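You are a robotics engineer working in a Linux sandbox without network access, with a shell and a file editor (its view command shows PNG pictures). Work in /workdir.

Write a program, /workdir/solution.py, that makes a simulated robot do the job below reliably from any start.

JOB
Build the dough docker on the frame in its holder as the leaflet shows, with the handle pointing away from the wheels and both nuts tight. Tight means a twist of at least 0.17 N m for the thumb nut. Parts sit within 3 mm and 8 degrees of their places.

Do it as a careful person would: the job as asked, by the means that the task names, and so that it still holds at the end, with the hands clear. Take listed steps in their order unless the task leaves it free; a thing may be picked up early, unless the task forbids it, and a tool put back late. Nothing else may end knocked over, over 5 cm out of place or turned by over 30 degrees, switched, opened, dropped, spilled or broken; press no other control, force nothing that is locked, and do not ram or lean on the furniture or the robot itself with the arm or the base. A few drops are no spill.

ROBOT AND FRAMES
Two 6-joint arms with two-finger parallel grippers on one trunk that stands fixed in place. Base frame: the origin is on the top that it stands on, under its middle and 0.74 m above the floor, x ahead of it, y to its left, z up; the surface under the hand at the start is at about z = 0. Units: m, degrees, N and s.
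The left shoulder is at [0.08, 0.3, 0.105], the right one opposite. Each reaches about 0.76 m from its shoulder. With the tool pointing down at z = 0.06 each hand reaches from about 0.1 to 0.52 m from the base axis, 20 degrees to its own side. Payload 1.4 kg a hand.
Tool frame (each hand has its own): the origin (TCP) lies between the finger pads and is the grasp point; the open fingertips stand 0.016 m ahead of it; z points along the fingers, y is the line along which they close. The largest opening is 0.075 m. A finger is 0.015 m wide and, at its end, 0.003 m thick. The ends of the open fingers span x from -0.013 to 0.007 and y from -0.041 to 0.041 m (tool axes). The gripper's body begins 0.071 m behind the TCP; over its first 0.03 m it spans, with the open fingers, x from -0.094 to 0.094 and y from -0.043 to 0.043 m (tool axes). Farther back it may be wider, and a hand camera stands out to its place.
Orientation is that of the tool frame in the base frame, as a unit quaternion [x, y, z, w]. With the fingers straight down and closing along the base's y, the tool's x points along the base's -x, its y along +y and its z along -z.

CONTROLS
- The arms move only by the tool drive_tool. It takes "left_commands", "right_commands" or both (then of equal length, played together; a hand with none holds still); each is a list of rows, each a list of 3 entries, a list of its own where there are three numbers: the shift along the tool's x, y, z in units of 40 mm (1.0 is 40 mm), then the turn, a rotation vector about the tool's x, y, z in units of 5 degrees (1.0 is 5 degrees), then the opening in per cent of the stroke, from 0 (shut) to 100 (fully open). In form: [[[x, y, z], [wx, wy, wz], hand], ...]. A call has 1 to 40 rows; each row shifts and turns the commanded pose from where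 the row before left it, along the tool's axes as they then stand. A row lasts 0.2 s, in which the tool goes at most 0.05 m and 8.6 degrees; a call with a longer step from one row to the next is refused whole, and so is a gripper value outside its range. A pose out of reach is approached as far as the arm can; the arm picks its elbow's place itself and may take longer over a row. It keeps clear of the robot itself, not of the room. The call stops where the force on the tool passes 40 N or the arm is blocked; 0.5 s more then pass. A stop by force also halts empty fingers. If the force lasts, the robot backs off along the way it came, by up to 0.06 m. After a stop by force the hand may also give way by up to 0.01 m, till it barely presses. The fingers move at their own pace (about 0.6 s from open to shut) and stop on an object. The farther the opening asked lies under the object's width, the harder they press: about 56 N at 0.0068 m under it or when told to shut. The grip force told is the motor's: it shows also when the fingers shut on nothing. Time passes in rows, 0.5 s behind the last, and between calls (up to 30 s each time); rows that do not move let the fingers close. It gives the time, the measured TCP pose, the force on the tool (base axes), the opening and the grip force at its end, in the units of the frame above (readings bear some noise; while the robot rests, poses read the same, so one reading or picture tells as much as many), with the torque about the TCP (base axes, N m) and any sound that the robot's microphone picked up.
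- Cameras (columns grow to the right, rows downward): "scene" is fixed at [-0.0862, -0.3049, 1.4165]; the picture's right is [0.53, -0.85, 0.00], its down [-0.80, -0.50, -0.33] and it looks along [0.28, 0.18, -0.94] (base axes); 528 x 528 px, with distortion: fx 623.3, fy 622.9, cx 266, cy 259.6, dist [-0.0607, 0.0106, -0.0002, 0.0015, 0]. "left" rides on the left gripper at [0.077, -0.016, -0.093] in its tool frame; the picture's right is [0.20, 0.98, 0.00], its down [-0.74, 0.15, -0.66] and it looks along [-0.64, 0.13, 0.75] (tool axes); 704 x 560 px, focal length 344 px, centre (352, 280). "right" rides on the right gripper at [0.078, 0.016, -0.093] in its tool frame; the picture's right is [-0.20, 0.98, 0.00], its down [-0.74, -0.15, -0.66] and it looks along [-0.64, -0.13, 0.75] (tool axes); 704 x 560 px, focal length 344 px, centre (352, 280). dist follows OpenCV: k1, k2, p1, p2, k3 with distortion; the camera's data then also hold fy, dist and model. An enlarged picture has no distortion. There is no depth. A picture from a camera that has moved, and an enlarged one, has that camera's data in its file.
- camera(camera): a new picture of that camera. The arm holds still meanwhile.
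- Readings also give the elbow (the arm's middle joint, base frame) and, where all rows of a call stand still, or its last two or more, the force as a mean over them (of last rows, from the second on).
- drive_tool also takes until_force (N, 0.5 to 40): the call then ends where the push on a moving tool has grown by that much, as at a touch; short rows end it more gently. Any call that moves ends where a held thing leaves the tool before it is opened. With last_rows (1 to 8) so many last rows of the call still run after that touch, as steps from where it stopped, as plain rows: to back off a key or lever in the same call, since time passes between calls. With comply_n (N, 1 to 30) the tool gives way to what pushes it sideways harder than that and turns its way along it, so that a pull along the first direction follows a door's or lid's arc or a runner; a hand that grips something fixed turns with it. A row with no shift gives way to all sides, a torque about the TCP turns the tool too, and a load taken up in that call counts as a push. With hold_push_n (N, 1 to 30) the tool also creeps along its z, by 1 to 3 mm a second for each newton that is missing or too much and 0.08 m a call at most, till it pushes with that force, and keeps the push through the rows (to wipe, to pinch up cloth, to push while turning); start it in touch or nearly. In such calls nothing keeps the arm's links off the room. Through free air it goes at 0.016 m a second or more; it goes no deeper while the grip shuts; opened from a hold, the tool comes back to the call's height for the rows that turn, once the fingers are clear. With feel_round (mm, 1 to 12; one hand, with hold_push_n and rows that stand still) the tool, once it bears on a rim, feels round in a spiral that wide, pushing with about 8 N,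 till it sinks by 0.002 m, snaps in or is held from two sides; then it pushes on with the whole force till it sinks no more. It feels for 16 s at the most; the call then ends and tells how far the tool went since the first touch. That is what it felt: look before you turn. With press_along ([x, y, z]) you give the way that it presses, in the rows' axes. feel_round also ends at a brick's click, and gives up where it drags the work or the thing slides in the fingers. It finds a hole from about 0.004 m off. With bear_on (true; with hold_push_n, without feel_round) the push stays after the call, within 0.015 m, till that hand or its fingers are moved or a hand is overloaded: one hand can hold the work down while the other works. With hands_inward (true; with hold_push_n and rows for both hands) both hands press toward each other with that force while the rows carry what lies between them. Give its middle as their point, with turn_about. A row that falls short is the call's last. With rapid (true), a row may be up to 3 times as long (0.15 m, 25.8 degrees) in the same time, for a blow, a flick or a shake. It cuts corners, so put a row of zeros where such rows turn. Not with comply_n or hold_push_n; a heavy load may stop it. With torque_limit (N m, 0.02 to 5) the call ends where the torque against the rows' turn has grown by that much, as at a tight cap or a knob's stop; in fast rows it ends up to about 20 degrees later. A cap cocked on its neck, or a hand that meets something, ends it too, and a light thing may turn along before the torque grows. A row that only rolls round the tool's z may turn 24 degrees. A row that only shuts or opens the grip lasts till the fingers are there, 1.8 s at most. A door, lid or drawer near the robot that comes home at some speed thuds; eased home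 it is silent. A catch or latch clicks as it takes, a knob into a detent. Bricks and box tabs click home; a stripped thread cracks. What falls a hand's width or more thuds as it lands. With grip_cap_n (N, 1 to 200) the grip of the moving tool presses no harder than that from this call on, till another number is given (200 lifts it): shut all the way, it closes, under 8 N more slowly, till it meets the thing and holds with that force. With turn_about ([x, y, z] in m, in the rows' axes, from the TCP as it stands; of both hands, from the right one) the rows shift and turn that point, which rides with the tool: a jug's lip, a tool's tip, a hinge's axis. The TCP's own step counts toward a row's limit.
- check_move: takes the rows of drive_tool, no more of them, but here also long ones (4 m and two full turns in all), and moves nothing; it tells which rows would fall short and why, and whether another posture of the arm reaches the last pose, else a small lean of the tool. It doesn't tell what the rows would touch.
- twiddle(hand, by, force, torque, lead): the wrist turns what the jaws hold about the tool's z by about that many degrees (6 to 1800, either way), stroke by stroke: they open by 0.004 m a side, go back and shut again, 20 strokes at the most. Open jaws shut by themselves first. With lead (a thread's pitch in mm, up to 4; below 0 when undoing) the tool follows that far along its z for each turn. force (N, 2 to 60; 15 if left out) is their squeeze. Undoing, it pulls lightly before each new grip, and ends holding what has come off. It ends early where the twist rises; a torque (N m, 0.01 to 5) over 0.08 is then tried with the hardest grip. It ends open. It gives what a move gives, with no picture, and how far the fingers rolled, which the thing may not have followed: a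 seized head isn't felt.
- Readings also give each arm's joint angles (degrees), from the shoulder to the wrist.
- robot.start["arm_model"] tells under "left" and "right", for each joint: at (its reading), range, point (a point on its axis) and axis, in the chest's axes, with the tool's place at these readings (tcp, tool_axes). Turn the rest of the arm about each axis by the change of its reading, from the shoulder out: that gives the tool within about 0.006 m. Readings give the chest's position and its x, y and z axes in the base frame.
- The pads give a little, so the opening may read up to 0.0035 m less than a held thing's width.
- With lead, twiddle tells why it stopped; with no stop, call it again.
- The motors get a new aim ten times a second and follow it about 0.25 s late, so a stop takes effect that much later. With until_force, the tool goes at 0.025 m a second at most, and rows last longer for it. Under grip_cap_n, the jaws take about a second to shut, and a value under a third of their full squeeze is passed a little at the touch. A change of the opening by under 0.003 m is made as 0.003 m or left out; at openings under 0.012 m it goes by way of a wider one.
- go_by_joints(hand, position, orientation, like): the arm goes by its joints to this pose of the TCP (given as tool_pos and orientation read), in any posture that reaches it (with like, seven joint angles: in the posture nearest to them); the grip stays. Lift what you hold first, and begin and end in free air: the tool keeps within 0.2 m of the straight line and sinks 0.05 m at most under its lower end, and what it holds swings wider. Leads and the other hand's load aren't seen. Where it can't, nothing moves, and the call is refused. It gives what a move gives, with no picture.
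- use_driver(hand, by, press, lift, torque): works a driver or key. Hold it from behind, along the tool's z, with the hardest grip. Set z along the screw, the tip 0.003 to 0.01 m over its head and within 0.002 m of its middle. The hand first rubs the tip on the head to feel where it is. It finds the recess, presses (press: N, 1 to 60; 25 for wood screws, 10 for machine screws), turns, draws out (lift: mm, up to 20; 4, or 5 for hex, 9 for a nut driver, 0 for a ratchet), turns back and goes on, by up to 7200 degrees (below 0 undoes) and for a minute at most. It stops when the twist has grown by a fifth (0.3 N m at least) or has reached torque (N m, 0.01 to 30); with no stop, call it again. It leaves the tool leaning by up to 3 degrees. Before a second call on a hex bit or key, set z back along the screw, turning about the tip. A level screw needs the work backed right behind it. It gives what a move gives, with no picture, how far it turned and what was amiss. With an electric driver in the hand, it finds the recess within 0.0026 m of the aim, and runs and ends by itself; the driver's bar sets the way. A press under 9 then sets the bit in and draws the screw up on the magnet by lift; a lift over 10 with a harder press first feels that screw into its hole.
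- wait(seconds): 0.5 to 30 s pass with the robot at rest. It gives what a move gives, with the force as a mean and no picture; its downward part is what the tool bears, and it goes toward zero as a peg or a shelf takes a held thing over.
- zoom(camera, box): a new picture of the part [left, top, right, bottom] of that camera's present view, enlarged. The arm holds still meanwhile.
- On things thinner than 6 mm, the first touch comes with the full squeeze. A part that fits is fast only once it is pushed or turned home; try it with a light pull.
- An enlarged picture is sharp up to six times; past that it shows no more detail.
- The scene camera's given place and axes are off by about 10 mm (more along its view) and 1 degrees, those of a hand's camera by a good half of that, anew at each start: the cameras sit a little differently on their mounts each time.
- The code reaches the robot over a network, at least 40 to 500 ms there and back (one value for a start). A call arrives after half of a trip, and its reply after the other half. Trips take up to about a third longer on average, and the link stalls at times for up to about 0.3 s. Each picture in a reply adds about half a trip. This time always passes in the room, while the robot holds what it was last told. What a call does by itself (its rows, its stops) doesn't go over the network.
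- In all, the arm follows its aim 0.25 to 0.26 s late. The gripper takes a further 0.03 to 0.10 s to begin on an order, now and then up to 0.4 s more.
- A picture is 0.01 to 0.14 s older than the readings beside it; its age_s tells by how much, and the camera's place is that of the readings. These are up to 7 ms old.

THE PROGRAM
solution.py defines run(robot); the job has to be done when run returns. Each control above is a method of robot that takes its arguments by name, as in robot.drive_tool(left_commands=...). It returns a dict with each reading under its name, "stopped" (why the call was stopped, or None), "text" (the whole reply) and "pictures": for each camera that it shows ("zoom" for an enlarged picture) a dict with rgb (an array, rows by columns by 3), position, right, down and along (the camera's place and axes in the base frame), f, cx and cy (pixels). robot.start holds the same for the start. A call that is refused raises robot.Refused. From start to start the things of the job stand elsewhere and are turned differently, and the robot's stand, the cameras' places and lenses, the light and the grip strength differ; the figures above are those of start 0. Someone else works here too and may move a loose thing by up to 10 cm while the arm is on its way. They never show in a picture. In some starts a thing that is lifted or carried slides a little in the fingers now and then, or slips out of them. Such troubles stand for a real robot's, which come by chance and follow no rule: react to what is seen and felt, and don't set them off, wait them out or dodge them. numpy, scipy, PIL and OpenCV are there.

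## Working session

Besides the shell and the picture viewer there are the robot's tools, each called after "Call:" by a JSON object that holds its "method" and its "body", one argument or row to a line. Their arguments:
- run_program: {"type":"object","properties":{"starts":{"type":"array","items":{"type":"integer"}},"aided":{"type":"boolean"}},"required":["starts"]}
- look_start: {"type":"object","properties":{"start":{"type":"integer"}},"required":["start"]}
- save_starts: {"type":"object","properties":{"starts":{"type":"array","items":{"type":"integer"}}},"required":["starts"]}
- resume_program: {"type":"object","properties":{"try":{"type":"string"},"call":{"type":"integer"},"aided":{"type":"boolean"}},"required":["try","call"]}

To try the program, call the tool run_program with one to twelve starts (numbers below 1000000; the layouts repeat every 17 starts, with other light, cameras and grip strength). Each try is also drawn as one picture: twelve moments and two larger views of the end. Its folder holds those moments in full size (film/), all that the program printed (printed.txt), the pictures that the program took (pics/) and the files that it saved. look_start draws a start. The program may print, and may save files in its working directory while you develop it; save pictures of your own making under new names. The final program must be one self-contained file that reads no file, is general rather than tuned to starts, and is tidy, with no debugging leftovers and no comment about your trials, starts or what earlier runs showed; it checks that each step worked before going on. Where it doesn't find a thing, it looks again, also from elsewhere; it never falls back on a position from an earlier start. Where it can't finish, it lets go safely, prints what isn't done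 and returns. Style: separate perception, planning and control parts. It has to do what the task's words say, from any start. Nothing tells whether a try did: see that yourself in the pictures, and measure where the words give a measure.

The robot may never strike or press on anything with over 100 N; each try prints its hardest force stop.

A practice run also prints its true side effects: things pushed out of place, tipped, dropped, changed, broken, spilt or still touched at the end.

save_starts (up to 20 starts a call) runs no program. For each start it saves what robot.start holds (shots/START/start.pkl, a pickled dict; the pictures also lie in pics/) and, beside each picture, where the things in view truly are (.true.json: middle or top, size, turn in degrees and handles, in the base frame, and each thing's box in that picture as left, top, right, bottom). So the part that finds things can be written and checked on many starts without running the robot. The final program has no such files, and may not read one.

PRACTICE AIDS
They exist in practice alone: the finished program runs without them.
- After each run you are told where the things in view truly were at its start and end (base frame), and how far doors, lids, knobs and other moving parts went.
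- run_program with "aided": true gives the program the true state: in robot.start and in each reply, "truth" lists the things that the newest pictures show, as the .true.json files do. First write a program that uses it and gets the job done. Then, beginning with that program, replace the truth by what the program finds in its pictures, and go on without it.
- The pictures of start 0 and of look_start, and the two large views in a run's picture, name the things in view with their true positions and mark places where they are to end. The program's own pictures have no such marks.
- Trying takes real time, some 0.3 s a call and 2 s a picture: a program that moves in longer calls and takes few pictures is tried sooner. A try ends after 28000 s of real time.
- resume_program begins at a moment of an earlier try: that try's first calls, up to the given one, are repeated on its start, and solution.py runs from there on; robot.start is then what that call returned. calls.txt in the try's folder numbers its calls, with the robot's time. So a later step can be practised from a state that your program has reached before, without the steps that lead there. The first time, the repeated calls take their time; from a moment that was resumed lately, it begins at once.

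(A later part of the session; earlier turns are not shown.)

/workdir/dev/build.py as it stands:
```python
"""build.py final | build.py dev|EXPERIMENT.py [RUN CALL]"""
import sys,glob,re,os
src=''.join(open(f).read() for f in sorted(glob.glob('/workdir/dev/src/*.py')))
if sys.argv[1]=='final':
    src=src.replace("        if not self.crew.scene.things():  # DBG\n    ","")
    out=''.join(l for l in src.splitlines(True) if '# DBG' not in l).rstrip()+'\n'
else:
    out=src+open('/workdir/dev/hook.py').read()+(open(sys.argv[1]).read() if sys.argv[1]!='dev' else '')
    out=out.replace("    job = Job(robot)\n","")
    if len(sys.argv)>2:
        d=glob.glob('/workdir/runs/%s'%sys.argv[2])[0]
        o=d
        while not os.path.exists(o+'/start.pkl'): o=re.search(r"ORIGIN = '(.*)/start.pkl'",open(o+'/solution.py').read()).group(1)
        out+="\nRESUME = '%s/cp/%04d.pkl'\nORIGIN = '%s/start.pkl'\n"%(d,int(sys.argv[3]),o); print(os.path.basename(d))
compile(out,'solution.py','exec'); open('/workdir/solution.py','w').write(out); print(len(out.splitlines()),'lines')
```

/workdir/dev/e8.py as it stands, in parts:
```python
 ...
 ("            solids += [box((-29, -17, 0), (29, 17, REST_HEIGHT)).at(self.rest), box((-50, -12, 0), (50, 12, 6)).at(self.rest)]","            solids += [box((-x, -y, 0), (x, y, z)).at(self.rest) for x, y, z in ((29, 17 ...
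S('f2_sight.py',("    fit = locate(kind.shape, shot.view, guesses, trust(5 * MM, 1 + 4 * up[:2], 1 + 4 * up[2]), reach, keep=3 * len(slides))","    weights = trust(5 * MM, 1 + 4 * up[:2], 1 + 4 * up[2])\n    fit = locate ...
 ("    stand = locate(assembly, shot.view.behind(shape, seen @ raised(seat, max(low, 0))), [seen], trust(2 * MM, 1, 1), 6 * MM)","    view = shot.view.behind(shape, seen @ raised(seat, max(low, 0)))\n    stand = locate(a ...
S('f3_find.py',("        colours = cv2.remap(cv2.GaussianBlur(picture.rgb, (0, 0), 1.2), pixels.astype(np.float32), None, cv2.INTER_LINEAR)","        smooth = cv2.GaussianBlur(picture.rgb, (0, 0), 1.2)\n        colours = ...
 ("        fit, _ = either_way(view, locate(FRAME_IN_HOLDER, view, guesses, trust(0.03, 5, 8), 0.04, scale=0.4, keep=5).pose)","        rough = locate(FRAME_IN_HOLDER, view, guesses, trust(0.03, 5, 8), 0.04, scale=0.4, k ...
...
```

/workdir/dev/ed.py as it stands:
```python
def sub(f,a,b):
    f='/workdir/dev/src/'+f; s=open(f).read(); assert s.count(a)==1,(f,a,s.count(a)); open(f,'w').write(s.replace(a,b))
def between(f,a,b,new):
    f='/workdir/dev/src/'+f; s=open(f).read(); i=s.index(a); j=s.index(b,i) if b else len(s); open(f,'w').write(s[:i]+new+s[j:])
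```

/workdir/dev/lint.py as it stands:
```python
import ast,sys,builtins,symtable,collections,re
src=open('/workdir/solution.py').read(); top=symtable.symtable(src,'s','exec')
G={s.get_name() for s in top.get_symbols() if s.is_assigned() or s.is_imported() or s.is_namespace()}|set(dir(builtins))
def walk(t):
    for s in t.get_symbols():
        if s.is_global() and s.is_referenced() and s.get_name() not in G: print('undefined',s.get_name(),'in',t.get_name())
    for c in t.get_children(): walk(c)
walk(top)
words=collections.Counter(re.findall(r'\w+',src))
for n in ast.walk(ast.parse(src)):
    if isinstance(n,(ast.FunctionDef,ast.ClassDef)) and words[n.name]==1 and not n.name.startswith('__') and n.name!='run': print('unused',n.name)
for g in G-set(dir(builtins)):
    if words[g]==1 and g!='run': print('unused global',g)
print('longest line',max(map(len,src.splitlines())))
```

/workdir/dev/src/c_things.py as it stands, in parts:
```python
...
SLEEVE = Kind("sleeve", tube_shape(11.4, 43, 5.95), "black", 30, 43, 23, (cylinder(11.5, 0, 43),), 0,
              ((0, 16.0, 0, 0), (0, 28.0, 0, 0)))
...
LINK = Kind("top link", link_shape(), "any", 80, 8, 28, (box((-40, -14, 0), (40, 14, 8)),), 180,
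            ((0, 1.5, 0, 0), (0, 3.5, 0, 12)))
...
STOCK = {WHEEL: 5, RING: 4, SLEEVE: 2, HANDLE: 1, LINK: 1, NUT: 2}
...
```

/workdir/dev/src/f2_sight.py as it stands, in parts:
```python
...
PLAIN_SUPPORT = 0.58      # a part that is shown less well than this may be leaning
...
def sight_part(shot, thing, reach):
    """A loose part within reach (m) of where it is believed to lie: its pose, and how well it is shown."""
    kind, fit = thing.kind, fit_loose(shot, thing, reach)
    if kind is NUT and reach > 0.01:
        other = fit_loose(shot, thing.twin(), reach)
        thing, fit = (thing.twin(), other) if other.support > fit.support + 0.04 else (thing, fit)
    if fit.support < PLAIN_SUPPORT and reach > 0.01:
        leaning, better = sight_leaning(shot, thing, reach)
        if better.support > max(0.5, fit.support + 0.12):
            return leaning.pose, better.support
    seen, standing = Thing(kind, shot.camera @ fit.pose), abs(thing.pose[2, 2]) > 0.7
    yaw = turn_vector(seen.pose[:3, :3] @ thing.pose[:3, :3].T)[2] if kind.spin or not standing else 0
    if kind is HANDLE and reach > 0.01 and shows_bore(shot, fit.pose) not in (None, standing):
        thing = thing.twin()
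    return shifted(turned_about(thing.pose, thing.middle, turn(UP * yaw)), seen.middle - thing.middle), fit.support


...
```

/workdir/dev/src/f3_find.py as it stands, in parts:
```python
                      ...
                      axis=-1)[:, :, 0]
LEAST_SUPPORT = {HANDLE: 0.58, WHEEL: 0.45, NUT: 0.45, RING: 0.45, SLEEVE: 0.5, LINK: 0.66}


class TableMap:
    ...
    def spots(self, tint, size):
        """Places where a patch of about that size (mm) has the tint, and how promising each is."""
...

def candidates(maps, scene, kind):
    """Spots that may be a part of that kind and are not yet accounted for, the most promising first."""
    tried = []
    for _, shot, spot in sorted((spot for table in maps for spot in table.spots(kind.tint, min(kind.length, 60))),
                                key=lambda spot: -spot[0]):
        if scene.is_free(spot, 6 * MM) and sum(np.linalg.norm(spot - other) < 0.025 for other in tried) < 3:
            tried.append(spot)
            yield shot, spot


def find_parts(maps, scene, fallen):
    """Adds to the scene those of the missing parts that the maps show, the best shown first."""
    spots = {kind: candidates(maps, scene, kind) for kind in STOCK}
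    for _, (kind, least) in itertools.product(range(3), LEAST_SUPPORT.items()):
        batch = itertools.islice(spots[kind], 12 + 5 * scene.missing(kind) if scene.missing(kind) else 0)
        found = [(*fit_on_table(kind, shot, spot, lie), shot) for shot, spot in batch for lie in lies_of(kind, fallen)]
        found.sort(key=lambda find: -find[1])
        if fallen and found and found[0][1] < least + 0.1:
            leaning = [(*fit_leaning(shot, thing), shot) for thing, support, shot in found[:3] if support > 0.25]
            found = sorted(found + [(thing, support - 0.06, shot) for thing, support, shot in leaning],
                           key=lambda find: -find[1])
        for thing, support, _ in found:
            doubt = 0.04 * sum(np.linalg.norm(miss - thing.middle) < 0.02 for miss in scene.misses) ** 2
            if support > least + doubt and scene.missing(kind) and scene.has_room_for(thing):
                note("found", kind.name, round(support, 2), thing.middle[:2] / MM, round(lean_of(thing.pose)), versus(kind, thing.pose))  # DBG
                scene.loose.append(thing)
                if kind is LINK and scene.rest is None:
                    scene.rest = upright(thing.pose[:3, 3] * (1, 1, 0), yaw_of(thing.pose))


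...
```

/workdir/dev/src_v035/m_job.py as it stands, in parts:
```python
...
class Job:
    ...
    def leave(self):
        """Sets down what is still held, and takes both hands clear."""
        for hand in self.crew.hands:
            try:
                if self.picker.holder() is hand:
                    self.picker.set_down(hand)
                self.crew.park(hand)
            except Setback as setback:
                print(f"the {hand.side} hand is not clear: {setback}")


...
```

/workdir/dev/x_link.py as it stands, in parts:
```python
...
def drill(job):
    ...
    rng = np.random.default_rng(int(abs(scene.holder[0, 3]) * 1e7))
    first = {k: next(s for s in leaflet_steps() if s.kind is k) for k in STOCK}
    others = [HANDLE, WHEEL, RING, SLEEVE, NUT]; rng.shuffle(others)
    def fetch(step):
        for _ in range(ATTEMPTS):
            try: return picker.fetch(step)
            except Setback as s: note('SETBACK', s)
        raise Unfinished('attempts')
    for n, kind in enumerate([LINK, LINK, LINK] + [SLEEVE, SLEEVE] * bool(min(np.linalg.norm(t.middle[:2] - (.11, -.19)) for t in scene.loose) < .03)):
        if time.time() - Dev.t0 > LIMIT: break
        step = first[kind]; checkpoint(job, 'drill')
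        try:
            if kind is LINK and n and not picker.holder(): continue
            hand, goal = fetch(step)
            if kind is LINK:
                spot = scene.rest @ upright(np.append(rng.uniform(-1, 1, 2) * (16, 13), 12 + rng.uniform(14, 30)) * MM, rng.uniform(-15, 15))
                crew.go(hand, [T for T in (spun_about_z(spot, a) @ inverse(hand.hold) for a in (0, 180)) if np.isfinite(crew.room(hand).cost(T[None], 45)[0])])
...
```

```bash
cd /workdir/dev; cat > /tmp/e1.py <<'EOF'
from ed import *
sub('f2_sight.py','''    if fit.support < PLAIN_SUPPORT and reach > 0.01:''','''    if fit.support < PLAIN_SUPPORT and (reach > 0.01 or kind is LINK):''')
sub('f3_find.py','''SLEEVE: 0.5, LINK: 0.66}
''','''SLEEVE: 0.5, LINK: 0.66}
LEAST_FALLEN_SUPPORT = {**LEAST_SUPPORT, LINK: 0.61}      # off its rest, the link's lower edges show less
''')
sub('f3_find.py','''def candidates(maps, scene, kind):
    """Spots that may be a part of that kind and are not yet accounted for, the most promising first."""
    tried = []
    for _, shot, spot in sorted((spot for table in maps for spot in table.spots(kind.tint, min(kind.length, 60))),
                                key=lambda spot: -spot[0]):
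''','''def candidates(maps, scene, kind, fallen):
    """Spots that may be a part of that kind and are not yet accounted for, the most promising first."""
    looks, tried = [(kind.tint, min(kind.length, 60))], []
    if fallen and kind is LINK:
        looks.append(("white", kind.width))
    for _, shot, spot in sorted((spot for table in maps for look in looks for spot in table.spots(*look)),
                                key=lambda spot: -spot[0]):
''')
sub('f3_find.py','''    spots = {kind: candidates(maps, scene, kind) for kind in STOCK}
    for _, (kind, least) in itertools.product(range(3), LEAST_SUPPORT.items()):
''','''    spots = {kind: candidates(maps, scene, kind, fallen) for kind in STOCK}
    for _, (kind, least) in itertools.product(range(3), (LEAST_FALLEN_SUPPORT if fallen else LEAST_SUPPORT).items()):
''')
EOF
PYTHONPATH=. python3 /tmp/e1.py; python3 - <<'EOF'
s=open('/workdir/dev/x_link.py').read()
i=s.index("[LINK, LINK, LINK] + [SLEEVE"); j=s.index("):\n",i)
s=s[:i]+"[LINK] * 3"+s[j:]
open('/workdir/dev/x_link.py','w').write(s)
EOF
grep -n "enumerate" x_link.py; python3 build.py x_link.py
```

```text
17:    for n, kind in enumerate([LINK] * 3):
2851 lines
```

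Call:
{"method": "run_program", "body": {
  "starts": [203,206,207,202],
  "aided": true
}}

```text
start 203: the program ran to its end; ended at 361 s after 221 calls; force stops 0; side effects: none; picture: runs/041_start203/film.png
truly, at the start (base frame, m): docker wheel middle [0.411, 0.103, 0.007], turned -111.0 degrees; spacer ring middle [0.37, 0.463, 0.005], turned 73.0 degrees; docker wheel middle [0.291, -0.011, 0.007], turned 101.0 degrees; spacer ring middle [0.452, 0.198, 0.005], turned -149.0 degrees; docker wheel middle [0.315, 0.322, 0.007], turned 75.0 degrees; spacer ring middle [0.341, -0.093, 0.005], turned 142.0 degrees; docker wheel middle [0.355, 0.201, 0.007], turned 126.0 degrees; spacer ring middle [0.157, 0.141, 0.005], turned -34.0 degrees; docker wheel middle [0.583, 0.374, 0.007], turned 102.0 degrees; long sleeve middle [0.417, -0.183, 0.021], turned 177.0 degrees; long sleeve middle [0.408, -0.128, 0.021], turned 20.0 degrees; docker handle middle [0.528, -0.033, 0.013], turned 88.0 degrees; top link middle [0.347, -0.213, 0.016], turned -86.0 degrees; thumb nut middle [0.198, -0.335, 0.009], turned 140.0 degrees; thumb nut middle [0.353, -0.356, 0.009], turned 162.0 degrees; docker frame middle [0.45, -0.01, 0.081], turned -90.0 degrees
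truly, at the end (base frame, m): docker wheel middle [0.411, 0.103, 0.007], turned -111.0 degrees; spacer ring middle [0.37, 0.463, 0.005], turned 73.0 degrees; docker wheel middle [0.291, -0.011, 0.007], turned 101.0 degrees; spacer ring middle [0.452, 0.198, 0.005], turned -149.0 degrees; docker wheel middle [0.315, 0.322, 0.007], turned 75.0 degrees; spacer ring middle [0.341, -0.093, 0.005], turned 142.0 degrees; docker wheel middle [0.355, 0.201, 0.007], turned 126.0 degrees; spacer ring middle [0.157, 0.141, 0.005], turned -34.0 degrees; docker wheel middle [0.583, 0.374, 0.007], turned 102.0 degrees; long sleeve middle [0.417, -0.183, 0.021], turned 177.0 degrees; long sleeve middle [0.408, -0.128, 0.021], turned 20.0 degrees; docker handle middle [0.528, -0.033, 0.013], turned 88.0 degrees; top link middle [0.377, -0.216, 0.014], turned -79.0 degrees; thumb nut middle [0.198, -0.335, 0.009], turned 140.0 degrees; thumb nut middle [0.353, -0.356, 0.009], turned 162.0 degrees
the left hand has lost a top link
the right hand has lost a top link
the left hand has lost a top link
FAIL top link attempts
drill over
The dough docker is built, and both nuts are tight.

start 206: the program ran to its end; ended at 194 s after 173 calls; force stops 0; side effects: none; picture: runs/041_start206/film.png
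truly, at the start (base frame, m): docker wheel middle [0.209, 0.034, 0.007], turned -1.0 degrees; spacer ring middle [0.138, 0.292, 0.005], turned -110.0 degrees; docker wheel middle [0.48, 0.365, 0.007], turned -99.0 degrees; spacer ring middle [0.398, 0.061, 0.005], turned 18.0 degrees; docker wheel middle [0.348, 0.356, 0.007], turned 142.0 degrees; spacer ring middle [0.211, 0.278, 0.005], turned 140.0 degrees; docker wheel middle [0.338, 0.129, 0.007], turned -152.0 degrees; spacer ring middle [0.292, -0.027, 0.005], turned 66.0 degrees; docker wheel middle [0.128, 0.101, 0.007], turned -113.0 degrees; long sleeve middle [0.454, 0.063, 0.021], turned -34.0 degrees; long sleeve middle [0.458, -0.013, 0.021], turned -161.0 degrees; docker handle middle [0.191, -0.117, 0.013], turned -165.0 degrees; top link middle [0.297, -0.265, 0.016], turned -88.0 degrees; thumb nut middle [0.423, -0.342, 0.009], turned 23.0 degrees; thumb nut middle [0.427, -0.183, 0.009], turned 138.0 degrees; docker frame middle [0.4, -0.06, 0.081], turned -90.0 degrees
truly, at the end (base frame, m): docker wheel middle [0.209, 0.034, 0.007], turned -1.0 degrees; spacer ring middle [0.138, 0.292, 0.005], turned -110.0 degrees; docker wheel middle [0.48, 0.365, 0.007], turned -99.0 degrees; spacer ring middle [0.398, 0.061, 0.005], turned 18.0 degrees; docker wheel middle [0.348, 0.356, 0.007], turned 142.0 degrees; spacer ring middle [0.211, 0.278, 0.005], turned 140.0 degrees; docker wheel middle [0.338, 0.129, 0.007], turned -152.0 degrees; spacer ring middle [0.292, -0.027, 0.005], turned 66.0 degrees; docker wheel middle [0.128, 0.101, 0.007], turned -113.0 degrees; long sleeve middle [0.454, 0.063, 0.021], turned -34.0 degrees; long sleeve middle [0.458, -0.013, 0.021], turned -161.0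 degrees; docker handle middle [0.191, -0.117, 0.013], turned -165.0 degrees; top link middle [0.216, 0.175, 0.004], turned -89.0 degrees; thumb nut middle [0.423, -0.342, 0.009], turned 23.0 degrees; thumb nut middle [0.427, -0.183, 0.009], turned 138.0 degrees
the right hand has lost a top link
the right hand has lost a top link
the right hand has lost a top link
the right hand has lost a top link
drill over
The dough docker is built, and both nuts are tight.

start 207: the program ran to its end; ended at 302 s after 184 calls; force stops 0; side effects: none; picture: runs/041_start207/film.png
truly, at the start (base frame, m): docker wheel middle [0.345, 0.069, 0.007], turned 13.0 degrees; spacer ring middle [0.259, -0.078, 0.005], turned -25.0 degrees; docker wheel middle [0.346, 0.2, 0.007], turned 124.0 degrees; spacer ring middle [0.43, 0.272, 0.005], turned -82.0 degrees; docker wheel middle [0.383, 0.411, 0.007], turned -4.0 degrees; docker wheel middle [0.466, 0.346, 0.007], turned -171.0 degrees; spacer ring middle [0.315, 0.36, 0.005], turned -98.0 degrees; docker wheel middle [0.596, 0.286, 0.007], turned 66.0 degrees; long sleeve middle [0.46, -0.436, 0.021], turned 81.0 degrees; long sleeve middle [0.406, -0.328, 0.021], turned -123.0 degrees; docker handle middle [0.234, -0.285, 0.013], turned 99.0 degrees; top link middle [0.345, -0.27, 0.016], turned -90.0 degrees; thumb nut middle [0.36, -0.159, 0.009], turned -123.0 degrees; docker frame middle [0.45, -0.06, 0.081], turned -90.0 degrees; leaflet middle [0.6, 0.009, 0.133], turned -84.0 degrees
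truly, at the end (base frame, m): docker wheel middle [0.345, 0.069, 0.007], turned 13.0 degrees; docker wheel middle [0.346, 0.2, 0.007], turned 124.0 degrees; spacer ring middle [0.43, 0.272, 0.005], turned -82.0 degrees; docker wheel middle [0.383, 0.411, 0.007], turned -4.0 degrees; spacer ring middle [0.323, -0.081, 0.005], turned -42.0 degrees; docker wheel middle [0.466, 0.346, 0.007], turned -171.0 degrees; spacer ring middle [0.315, 0.36, 0.005], turned -98.0 degrees; docker wheel middle [0.596, 0.286, 0.007], turned 66.0 degrees; long sleeve middle [0.46, -0.436, 0.021], turned 81.0 degrees; long sleeve middle [0.406, -0.328, 0.021], turned -123.0 degrees; docker handle middle [0.234, -0.285, 0.013], turned 99.0 degrees; top link middle [0.328, -0.179, 0.016], turned 134.0 degrees; thumb nut middle [0.36, -0.159, 0.009], turned -123.0 degrees; thumb nut middle [0.306, -0.161, 0.009], turned 155.0 degrees; docker frame middle [0.45, -0.06, 0.081], turned -90.0 degrees; leaflet middle [0.6, 0.009, 0.133], turned -84.0 degrees
the right hand has lost a top link
the right hand has lost a top link
the left hand has lost a top link
drill over
The dough docker is built, and both nuts are tight.
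the right hand is not clear: stopped in row 8 (right hand): the held thing left the tool; the commanded pose is now the measured one

start 202: the program ran to its end; ended at 167 s after 158 calls; force stops 0; side effects: none; picture: runs/041_start202/film.png
truly, at the start (base frame, m): docker wheel middle [0.513, 0.299, 0.007], turned -109.0 degrees; spacer ring middle [0.411, -0.09, 0.005], turned -76.0 degrees; docker wheel middle [0.17, 0.218, 0.007], turned 180.0 degrees; spacer ring middle [0.521, 0.233, 0.005], turned 122.0 degrees; docker wheel middle [0.23, 0.121, 0.007], turned 172.0 degrees; spacer ring middle [0.47, 0.218, 0.005], turned 34.0 degrees; docker wheel middle [0.351, 0.034, 0.007], turned 3.0 degrees; spacer ring middle [0.175, 0.398, 0.005], turned -102.0 degrees; docker wheel middle [0.327, 0.569, 0.007], turned -78.0 degrees; long sleeve middle [0.424, -0.225, 0.021], turned -98.0 degrees; long sleeve middle [0.18, -0.139, 0.021], turned -26.0 degrees; docker handle middle [0.5, -0.095, 0.013], turned 132.0 degrees; top link middle [0.345, -0.12, 0.016], turned -90.0 degrees; thumb nut middle [0.534, -0.215, 0.009], turned -71.0 degrees; docker frame middle [0.45, 0.09, 0.081], turned -90.0 degrees; leaflet middle [0.676, 0.114, 0.133], turned -91.0 degrees
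truly, at the end (base frame, m): docker wheel middle [0.513, 0.299, 0.007], turned -109.0 degrees; spacer ring middle [0.411, -0.09, 0.005], turned -76.0 degrees; docker wheel middle [0.17, 0.218, 0.007], turned 180.0 degrees; spacer ring middle [0.521, 0.233, 0.005], turned 122.0 degrees; docker wheel middle [0.23, 0.121, 0.007], turned 172.0 degrees; spacer ring middle [0.47, 0.218, 0.005], turned 34.0 degrees; docker wheel middle [0.351, 0.034, 0.007], turned 3.0 degrees; spacer ring middle [0.175, 0.398, 0.005], turned -102.0 degrees; docker wheel middle [0.327, 0.569, 0.007], turned -78.0 degrees; long sleeve middle [0.424, -0.225, 0.021], turned -98.0 degrees; long sleeve middle [0.18, -0.139, 0.021], turned -26.0 degrees; docker handle middle [0.5, -0.095, 0.013], turned 132.0 degrees; top link middle [0.182, -0.015, 0.004], turned -60.0 degrees; thumb nut middle [0.534, -0.215, 0.009], turned -71.0 degrees; thumb nut middle [0.269, -0.175, 0.009], turned -146.0 degrees
the left hand has lost a top link
the left hand has lost a top link
the left hand has lost a top link
drill over
The dough docker is built, and both nuts are tight.
```

```bash
cd /workdir/runs; grep -h "RESULT" 041*/log.txt | awk '{print $3,$4,$5,$6}' | sort | uniq -c; awk '/DROP top link/{buf=""} {buf=buf"\n"$0} /RESULT FAIL/{print buf; exit}' 041_start203/log.txt | grep "found\|SETB\|RESULT\|PLAN" | cut -c1-130 | head -8; echo; grep "gripped\|held\|left the tool\|RESULT" 041_start206/log.txt | cut -c1-150; echo; tail -22 041_start207/log.txt | grep -v checkp | cut -c1-170
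```

```text
      1 RESULT FAIL top link
     11 RESULT ok top link
 180   234 found top link 0.7 [ 566.8 -217.7] 35 est-true [189.8  -1.7   4.9] yaw -14.9 true tilt 90 est 35.1
 180   234 SETBACK no hand can take the top link where it is thought to lie
 195   279 found top link 0.7 [ 579.7 -214.9] 0 est-true [202.7   1.1  -5.7] yaw -13.2 true tilt 90 est 0.0
 195   279 SETBACK no hand can take the top link where it is thought to lie
 204   307 found top link 0.64 [ 626.8 -229.5] 0 est-true [249.8 -13.5 -10. ] yaw -87.9 true tilt 90 est 0.0
 204   307 SETBACK no hand can take the top link where it is thought to lie
 210   323 found top link 0.71 [ 576.6 -210.4] 45 est-true [199.6   5.6  -3.4] yaw -13.2 true tilt 90 est 45.5
 210   323 SETBACK no hand can take the top link where it is thought to lie

 100   100 gripped 27.0 21.4
 102   102 held 0.77 216 [ 0.4 -0.6 -0. ] [ 0.1  0.4 -0.3] est-true [-1.7  0.8 -0.3] yaw -0.5 true tilt 0 est 0.5
 115   117 gripped 27.0 20.9
 117   119 held 0.78 220 [ 1.  -0.5 -0.2] [-0.5  0.6 -0.1] est-true [-0.9  1.4 -0.5] yaw -0.3 true tilt 0 est 0.5
 117   119 RESULT ok top link took 15
 129   136 gripped 27.0 20.6
 131   138 held 0.77 222 [ 0.9 -0.5  0.4] [ 0.3  0.6 -0.2] est-true [-0.2  1.3 -0.5] yaw -0.2 true tilt 1 est 0.8
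 131   138 RESULT ok top link took 17
 149   159 gripped 27.0 21.5
 150   160   > stopped in row 4 (right hand): the held thing left the tool; the commanded pose is now the measured one
 150   160 SETBACK stopped in row 4 (right hand): the held thing left the tool; the commanded pose is now the measured one
 162   178 gripped 27.4 21.9
 164   179 held 0.7 187 [ 3.5 -0.9  0.1] [-4.9  0.3 -0.5] est-true [-1.5  1.1  0.3] yaw 0.6 true tilt 5 est 4.5
 164   179 RESULT ok top link took 40
 167   183 held 0.76 187 [ 0.6 -0.2 -0.3] [-1.2 -0.1  0. ] est-true [-0.6  4.5  1.8] yaw 0.1 true tilt 1 est 1.0

 161   263    settle [ 1.5 -0.9  1. ]
 162   265 gripped 27.2 21.2
 164   266 held 0.55 215 [2.  0.7 1.7] [-0.2 -0.4  0.7] est-true [ 0.1 -2.5  2.2] yaw 0.7 true tilt 179 est 0.6
 164   266 seat -91/50 0.82
 164   266 RESULT ok top link took 67
 164   266 seat -91/50 0.82
 167   270 DROP top link [ 349.4 -267.7   39.3] frame [ 208.7 -102.    39.3]
 172   281 glance right [ 0.2 -0.3  0.1] -35/0 1
 172   281 found top link 0.77 [ 360.5 -275.8] 0 est-true [  9.5  -1.8 -12. ] yaw 0.1 true tilt 180 est 0.0
 172   281 PLAN top link on both studs, 112 mm up right [ 360.5 -275.8] -84/35 3.6 True 3 [ 0.  0. 40.]
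 175   289 sight top link 0.78 [-10.5   2.2  12.5] est-true [-0.9  0.4  0.5] yaw 0.6 true tilt 180 est 0.0
 177   291 sight top link 0.75 [-0.1  0.   0.6] est-true [-1.   0.4  1.1] yaw 0.4 true tilt 180 est 0.0
 178   293    settle [ 0.6  1.  -0.6]
 179   293 sight top link 0.78 [-0.2  0.4 -0.5] est-true [-1.2  0.8  0.6] yaw 0.6 true tilt 180 est 0.0
 180   296 gripped 27.2 21.2
 182   298 held 0.67 215 [ 1.5 -0.4  0. ] [-0.3  0.1 -0. ] est-true [-1.5  1.2  0.8] yaw -0.4 true tilt 179 est 0.9
 182   298 seat 90/35 1.51
 182   298 RESULT ok top link took 28
 184   301   > stopped in row 8 (right hand): the held thing left the tool; the commanded pose is now the measured one
 184   301 END real 395 cpu 56
```

```bash
cd /workdir/dev; export OMP_NUM_THREADS=1; cat > /tmp/e1.py <<'EOF'
from ed import *
sub('m_job.py','''        """Sets down what is still held, and takes both hands clear."""
        for hand in self.crew.hands:
''','''        """Sets down what is still held, and takes both hands clear; the second round makes up for a setback."""
        for hand in 2 * self.crew.hands:
''')
EOF
PYTHONPATH=. python3 /tmp/e1.py; python3 build.py final; python3 lint.py; diff <(cat solution_v035.py) /workdir/solution.py | grep -c '^[<>]'; sed -n 1,32p /workdir/solution.py; head -30 t51.py | cut -c1-160; (time timeout 150 python3 t51.py) 2>&1 | tail -22 | cut -c1-200
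```

```text
2687 lines
longest line 120
106
"""Builds the dough docker on the frame in its holder, as the leaflet shows.

Perception fits edge models of the things to the hand cameras' pictures. Planning picks hands, grips and free ways.
Control surveys the table, fetches each part, lines it up with its post by sight, checks that it sits, and tightens
the nuts to a measured twist.
"""
import itertools
import re
from contextlib import contextmanager
from dataclasses import dataclass, field
from functools import lru_cache

import cv2
import numpy as np
from scipy.optimize import least_squares
from scipy.spatial import ConvexHull
from scipy.spatial.transform import Rotation

cv2.setNumThreads(1)

# =============================================================================
# Geometry: poses are 4 x 4 matrices in metres, angles are in degrees
# =============================================================================
MM = 1e-3
UP = np.array([0.0, 0.0, 1.0])


def unit(v):
    return v / np.maximum(np.linalg.norm(v, axis=-1, keepdims=True), 1e-12)


def grid(*axes):
from t13 import *
for n in map(int,sys.argv[1:]):
    st=pk(f'/workdir/shots/{n}/start.pkl'); arms=[Arm(h,st) for h in ('left','right')]; s=true_scene(truth_of(n)); o=[]; t=time.time(); moves=0
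    R=lambda m=3:[Room(a,s,b,park(b),margin=m) for a,b in (arms,arms[::-1])]
    pg=[round(float(r.gap(park(r.arm)[None],75)[0]/MM)) for r in R()]
    for i,step in enumerate(leaflet_steps()):
      if 1:
        for _ in range(4):
            th=shut_in(R(),leaflet_steps()[i:])
            if not th: break
            th,ls=th; p=plan_transfer(R(),[th],ls,True); o.append('aside@%d %s %s c%.0f'%(i,th.kind.name,th.pose[:2,3].round(2),p.cost)); th.pose=p.stop; moves+
      for k in range(5):
        th=[x for x in s.loose if x.kind is step.kind]
        if not th: o.append('missing '+step.kind.name); break
        m=3; p=plan_transfer(R(),th,step)
        if not p: m=1; p=plan_transfer(R(1),th,step)
        if not p: o.append('NONE %s %s'%(step.kind.name,[x.pose[:2,3].round(2) for x in th])); s.loose.remove(th[0]); break
        room=[r for r in R(m) if r.arm is p.arm][0]; out=ways_out(room,p.thing,p.pick[None])[0][0]
        way=next(room.routes(park(p.arm),p.arm.joints_for(shifted(p.pick,out)),step.kind.width+FINGER_PLAY),None)
        moves+=1
        if p.cost>12 or m==1 or way is None or out[2]<.039: o.append('%s %s c%.0f m%d%s%s%s'%(step.kind.name.split()[-1],p.arm.side[0],p.cost,m,'' if p.stop is 
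        if p.stop is None: s.loose.remove(p.thing); break
        p.thing.pose=p.stop
      s.mounted.append(Thing(step.kind,s.frame@step.seat))
    print(n,'park',pg,'moves',moves,'%.0fs'%(time.time()-t),'; '.join(o),flush=True)

real	0m0.444s
user	0m0.360s
sys	0m0.035s
```

```bash
cd /workdir/dev; export OMP_NUM_THREADS=1; ls /workdir/shots | tr '\n' ' '; echo; (timeout 140 python3 t51.py 0 2 3 5 7 2>&1 & timeout 140 python3 t51.py 4 6 8 13 15 2>&1; wait) | cut -c1-200; rm -rf src_v042; cp -r src src_v042; cp /workdir/solution.py solution_v042.py
```

```text
0 1 10 11 12 13 14 15 16 180 186 2 3 4 5 6 7 8 9 
0 park [30, 30] moves 15 20s 
4 park [30, 30] moves 16 26s 
2 park [30, 30] moves 17 24s aside@0 thumb nut [ 0.43 -0.18] c10; ring l c26 m3 hop slant
6 park [30, 30] moves 15 27s 
3 park [30, 30] moves 15 27s 
8 park [30, 30] moves 15 27s 
5 park [30, 30] moves 15 18s 
7 park [30, 30] moves 16 22s 
13 park [30, 30] moves 19 37s aside@0 thumb nut [ 0.56 -0.16] c11; handle r c32 m3 hop
15 park [30, 18] moves 17 17s 
```

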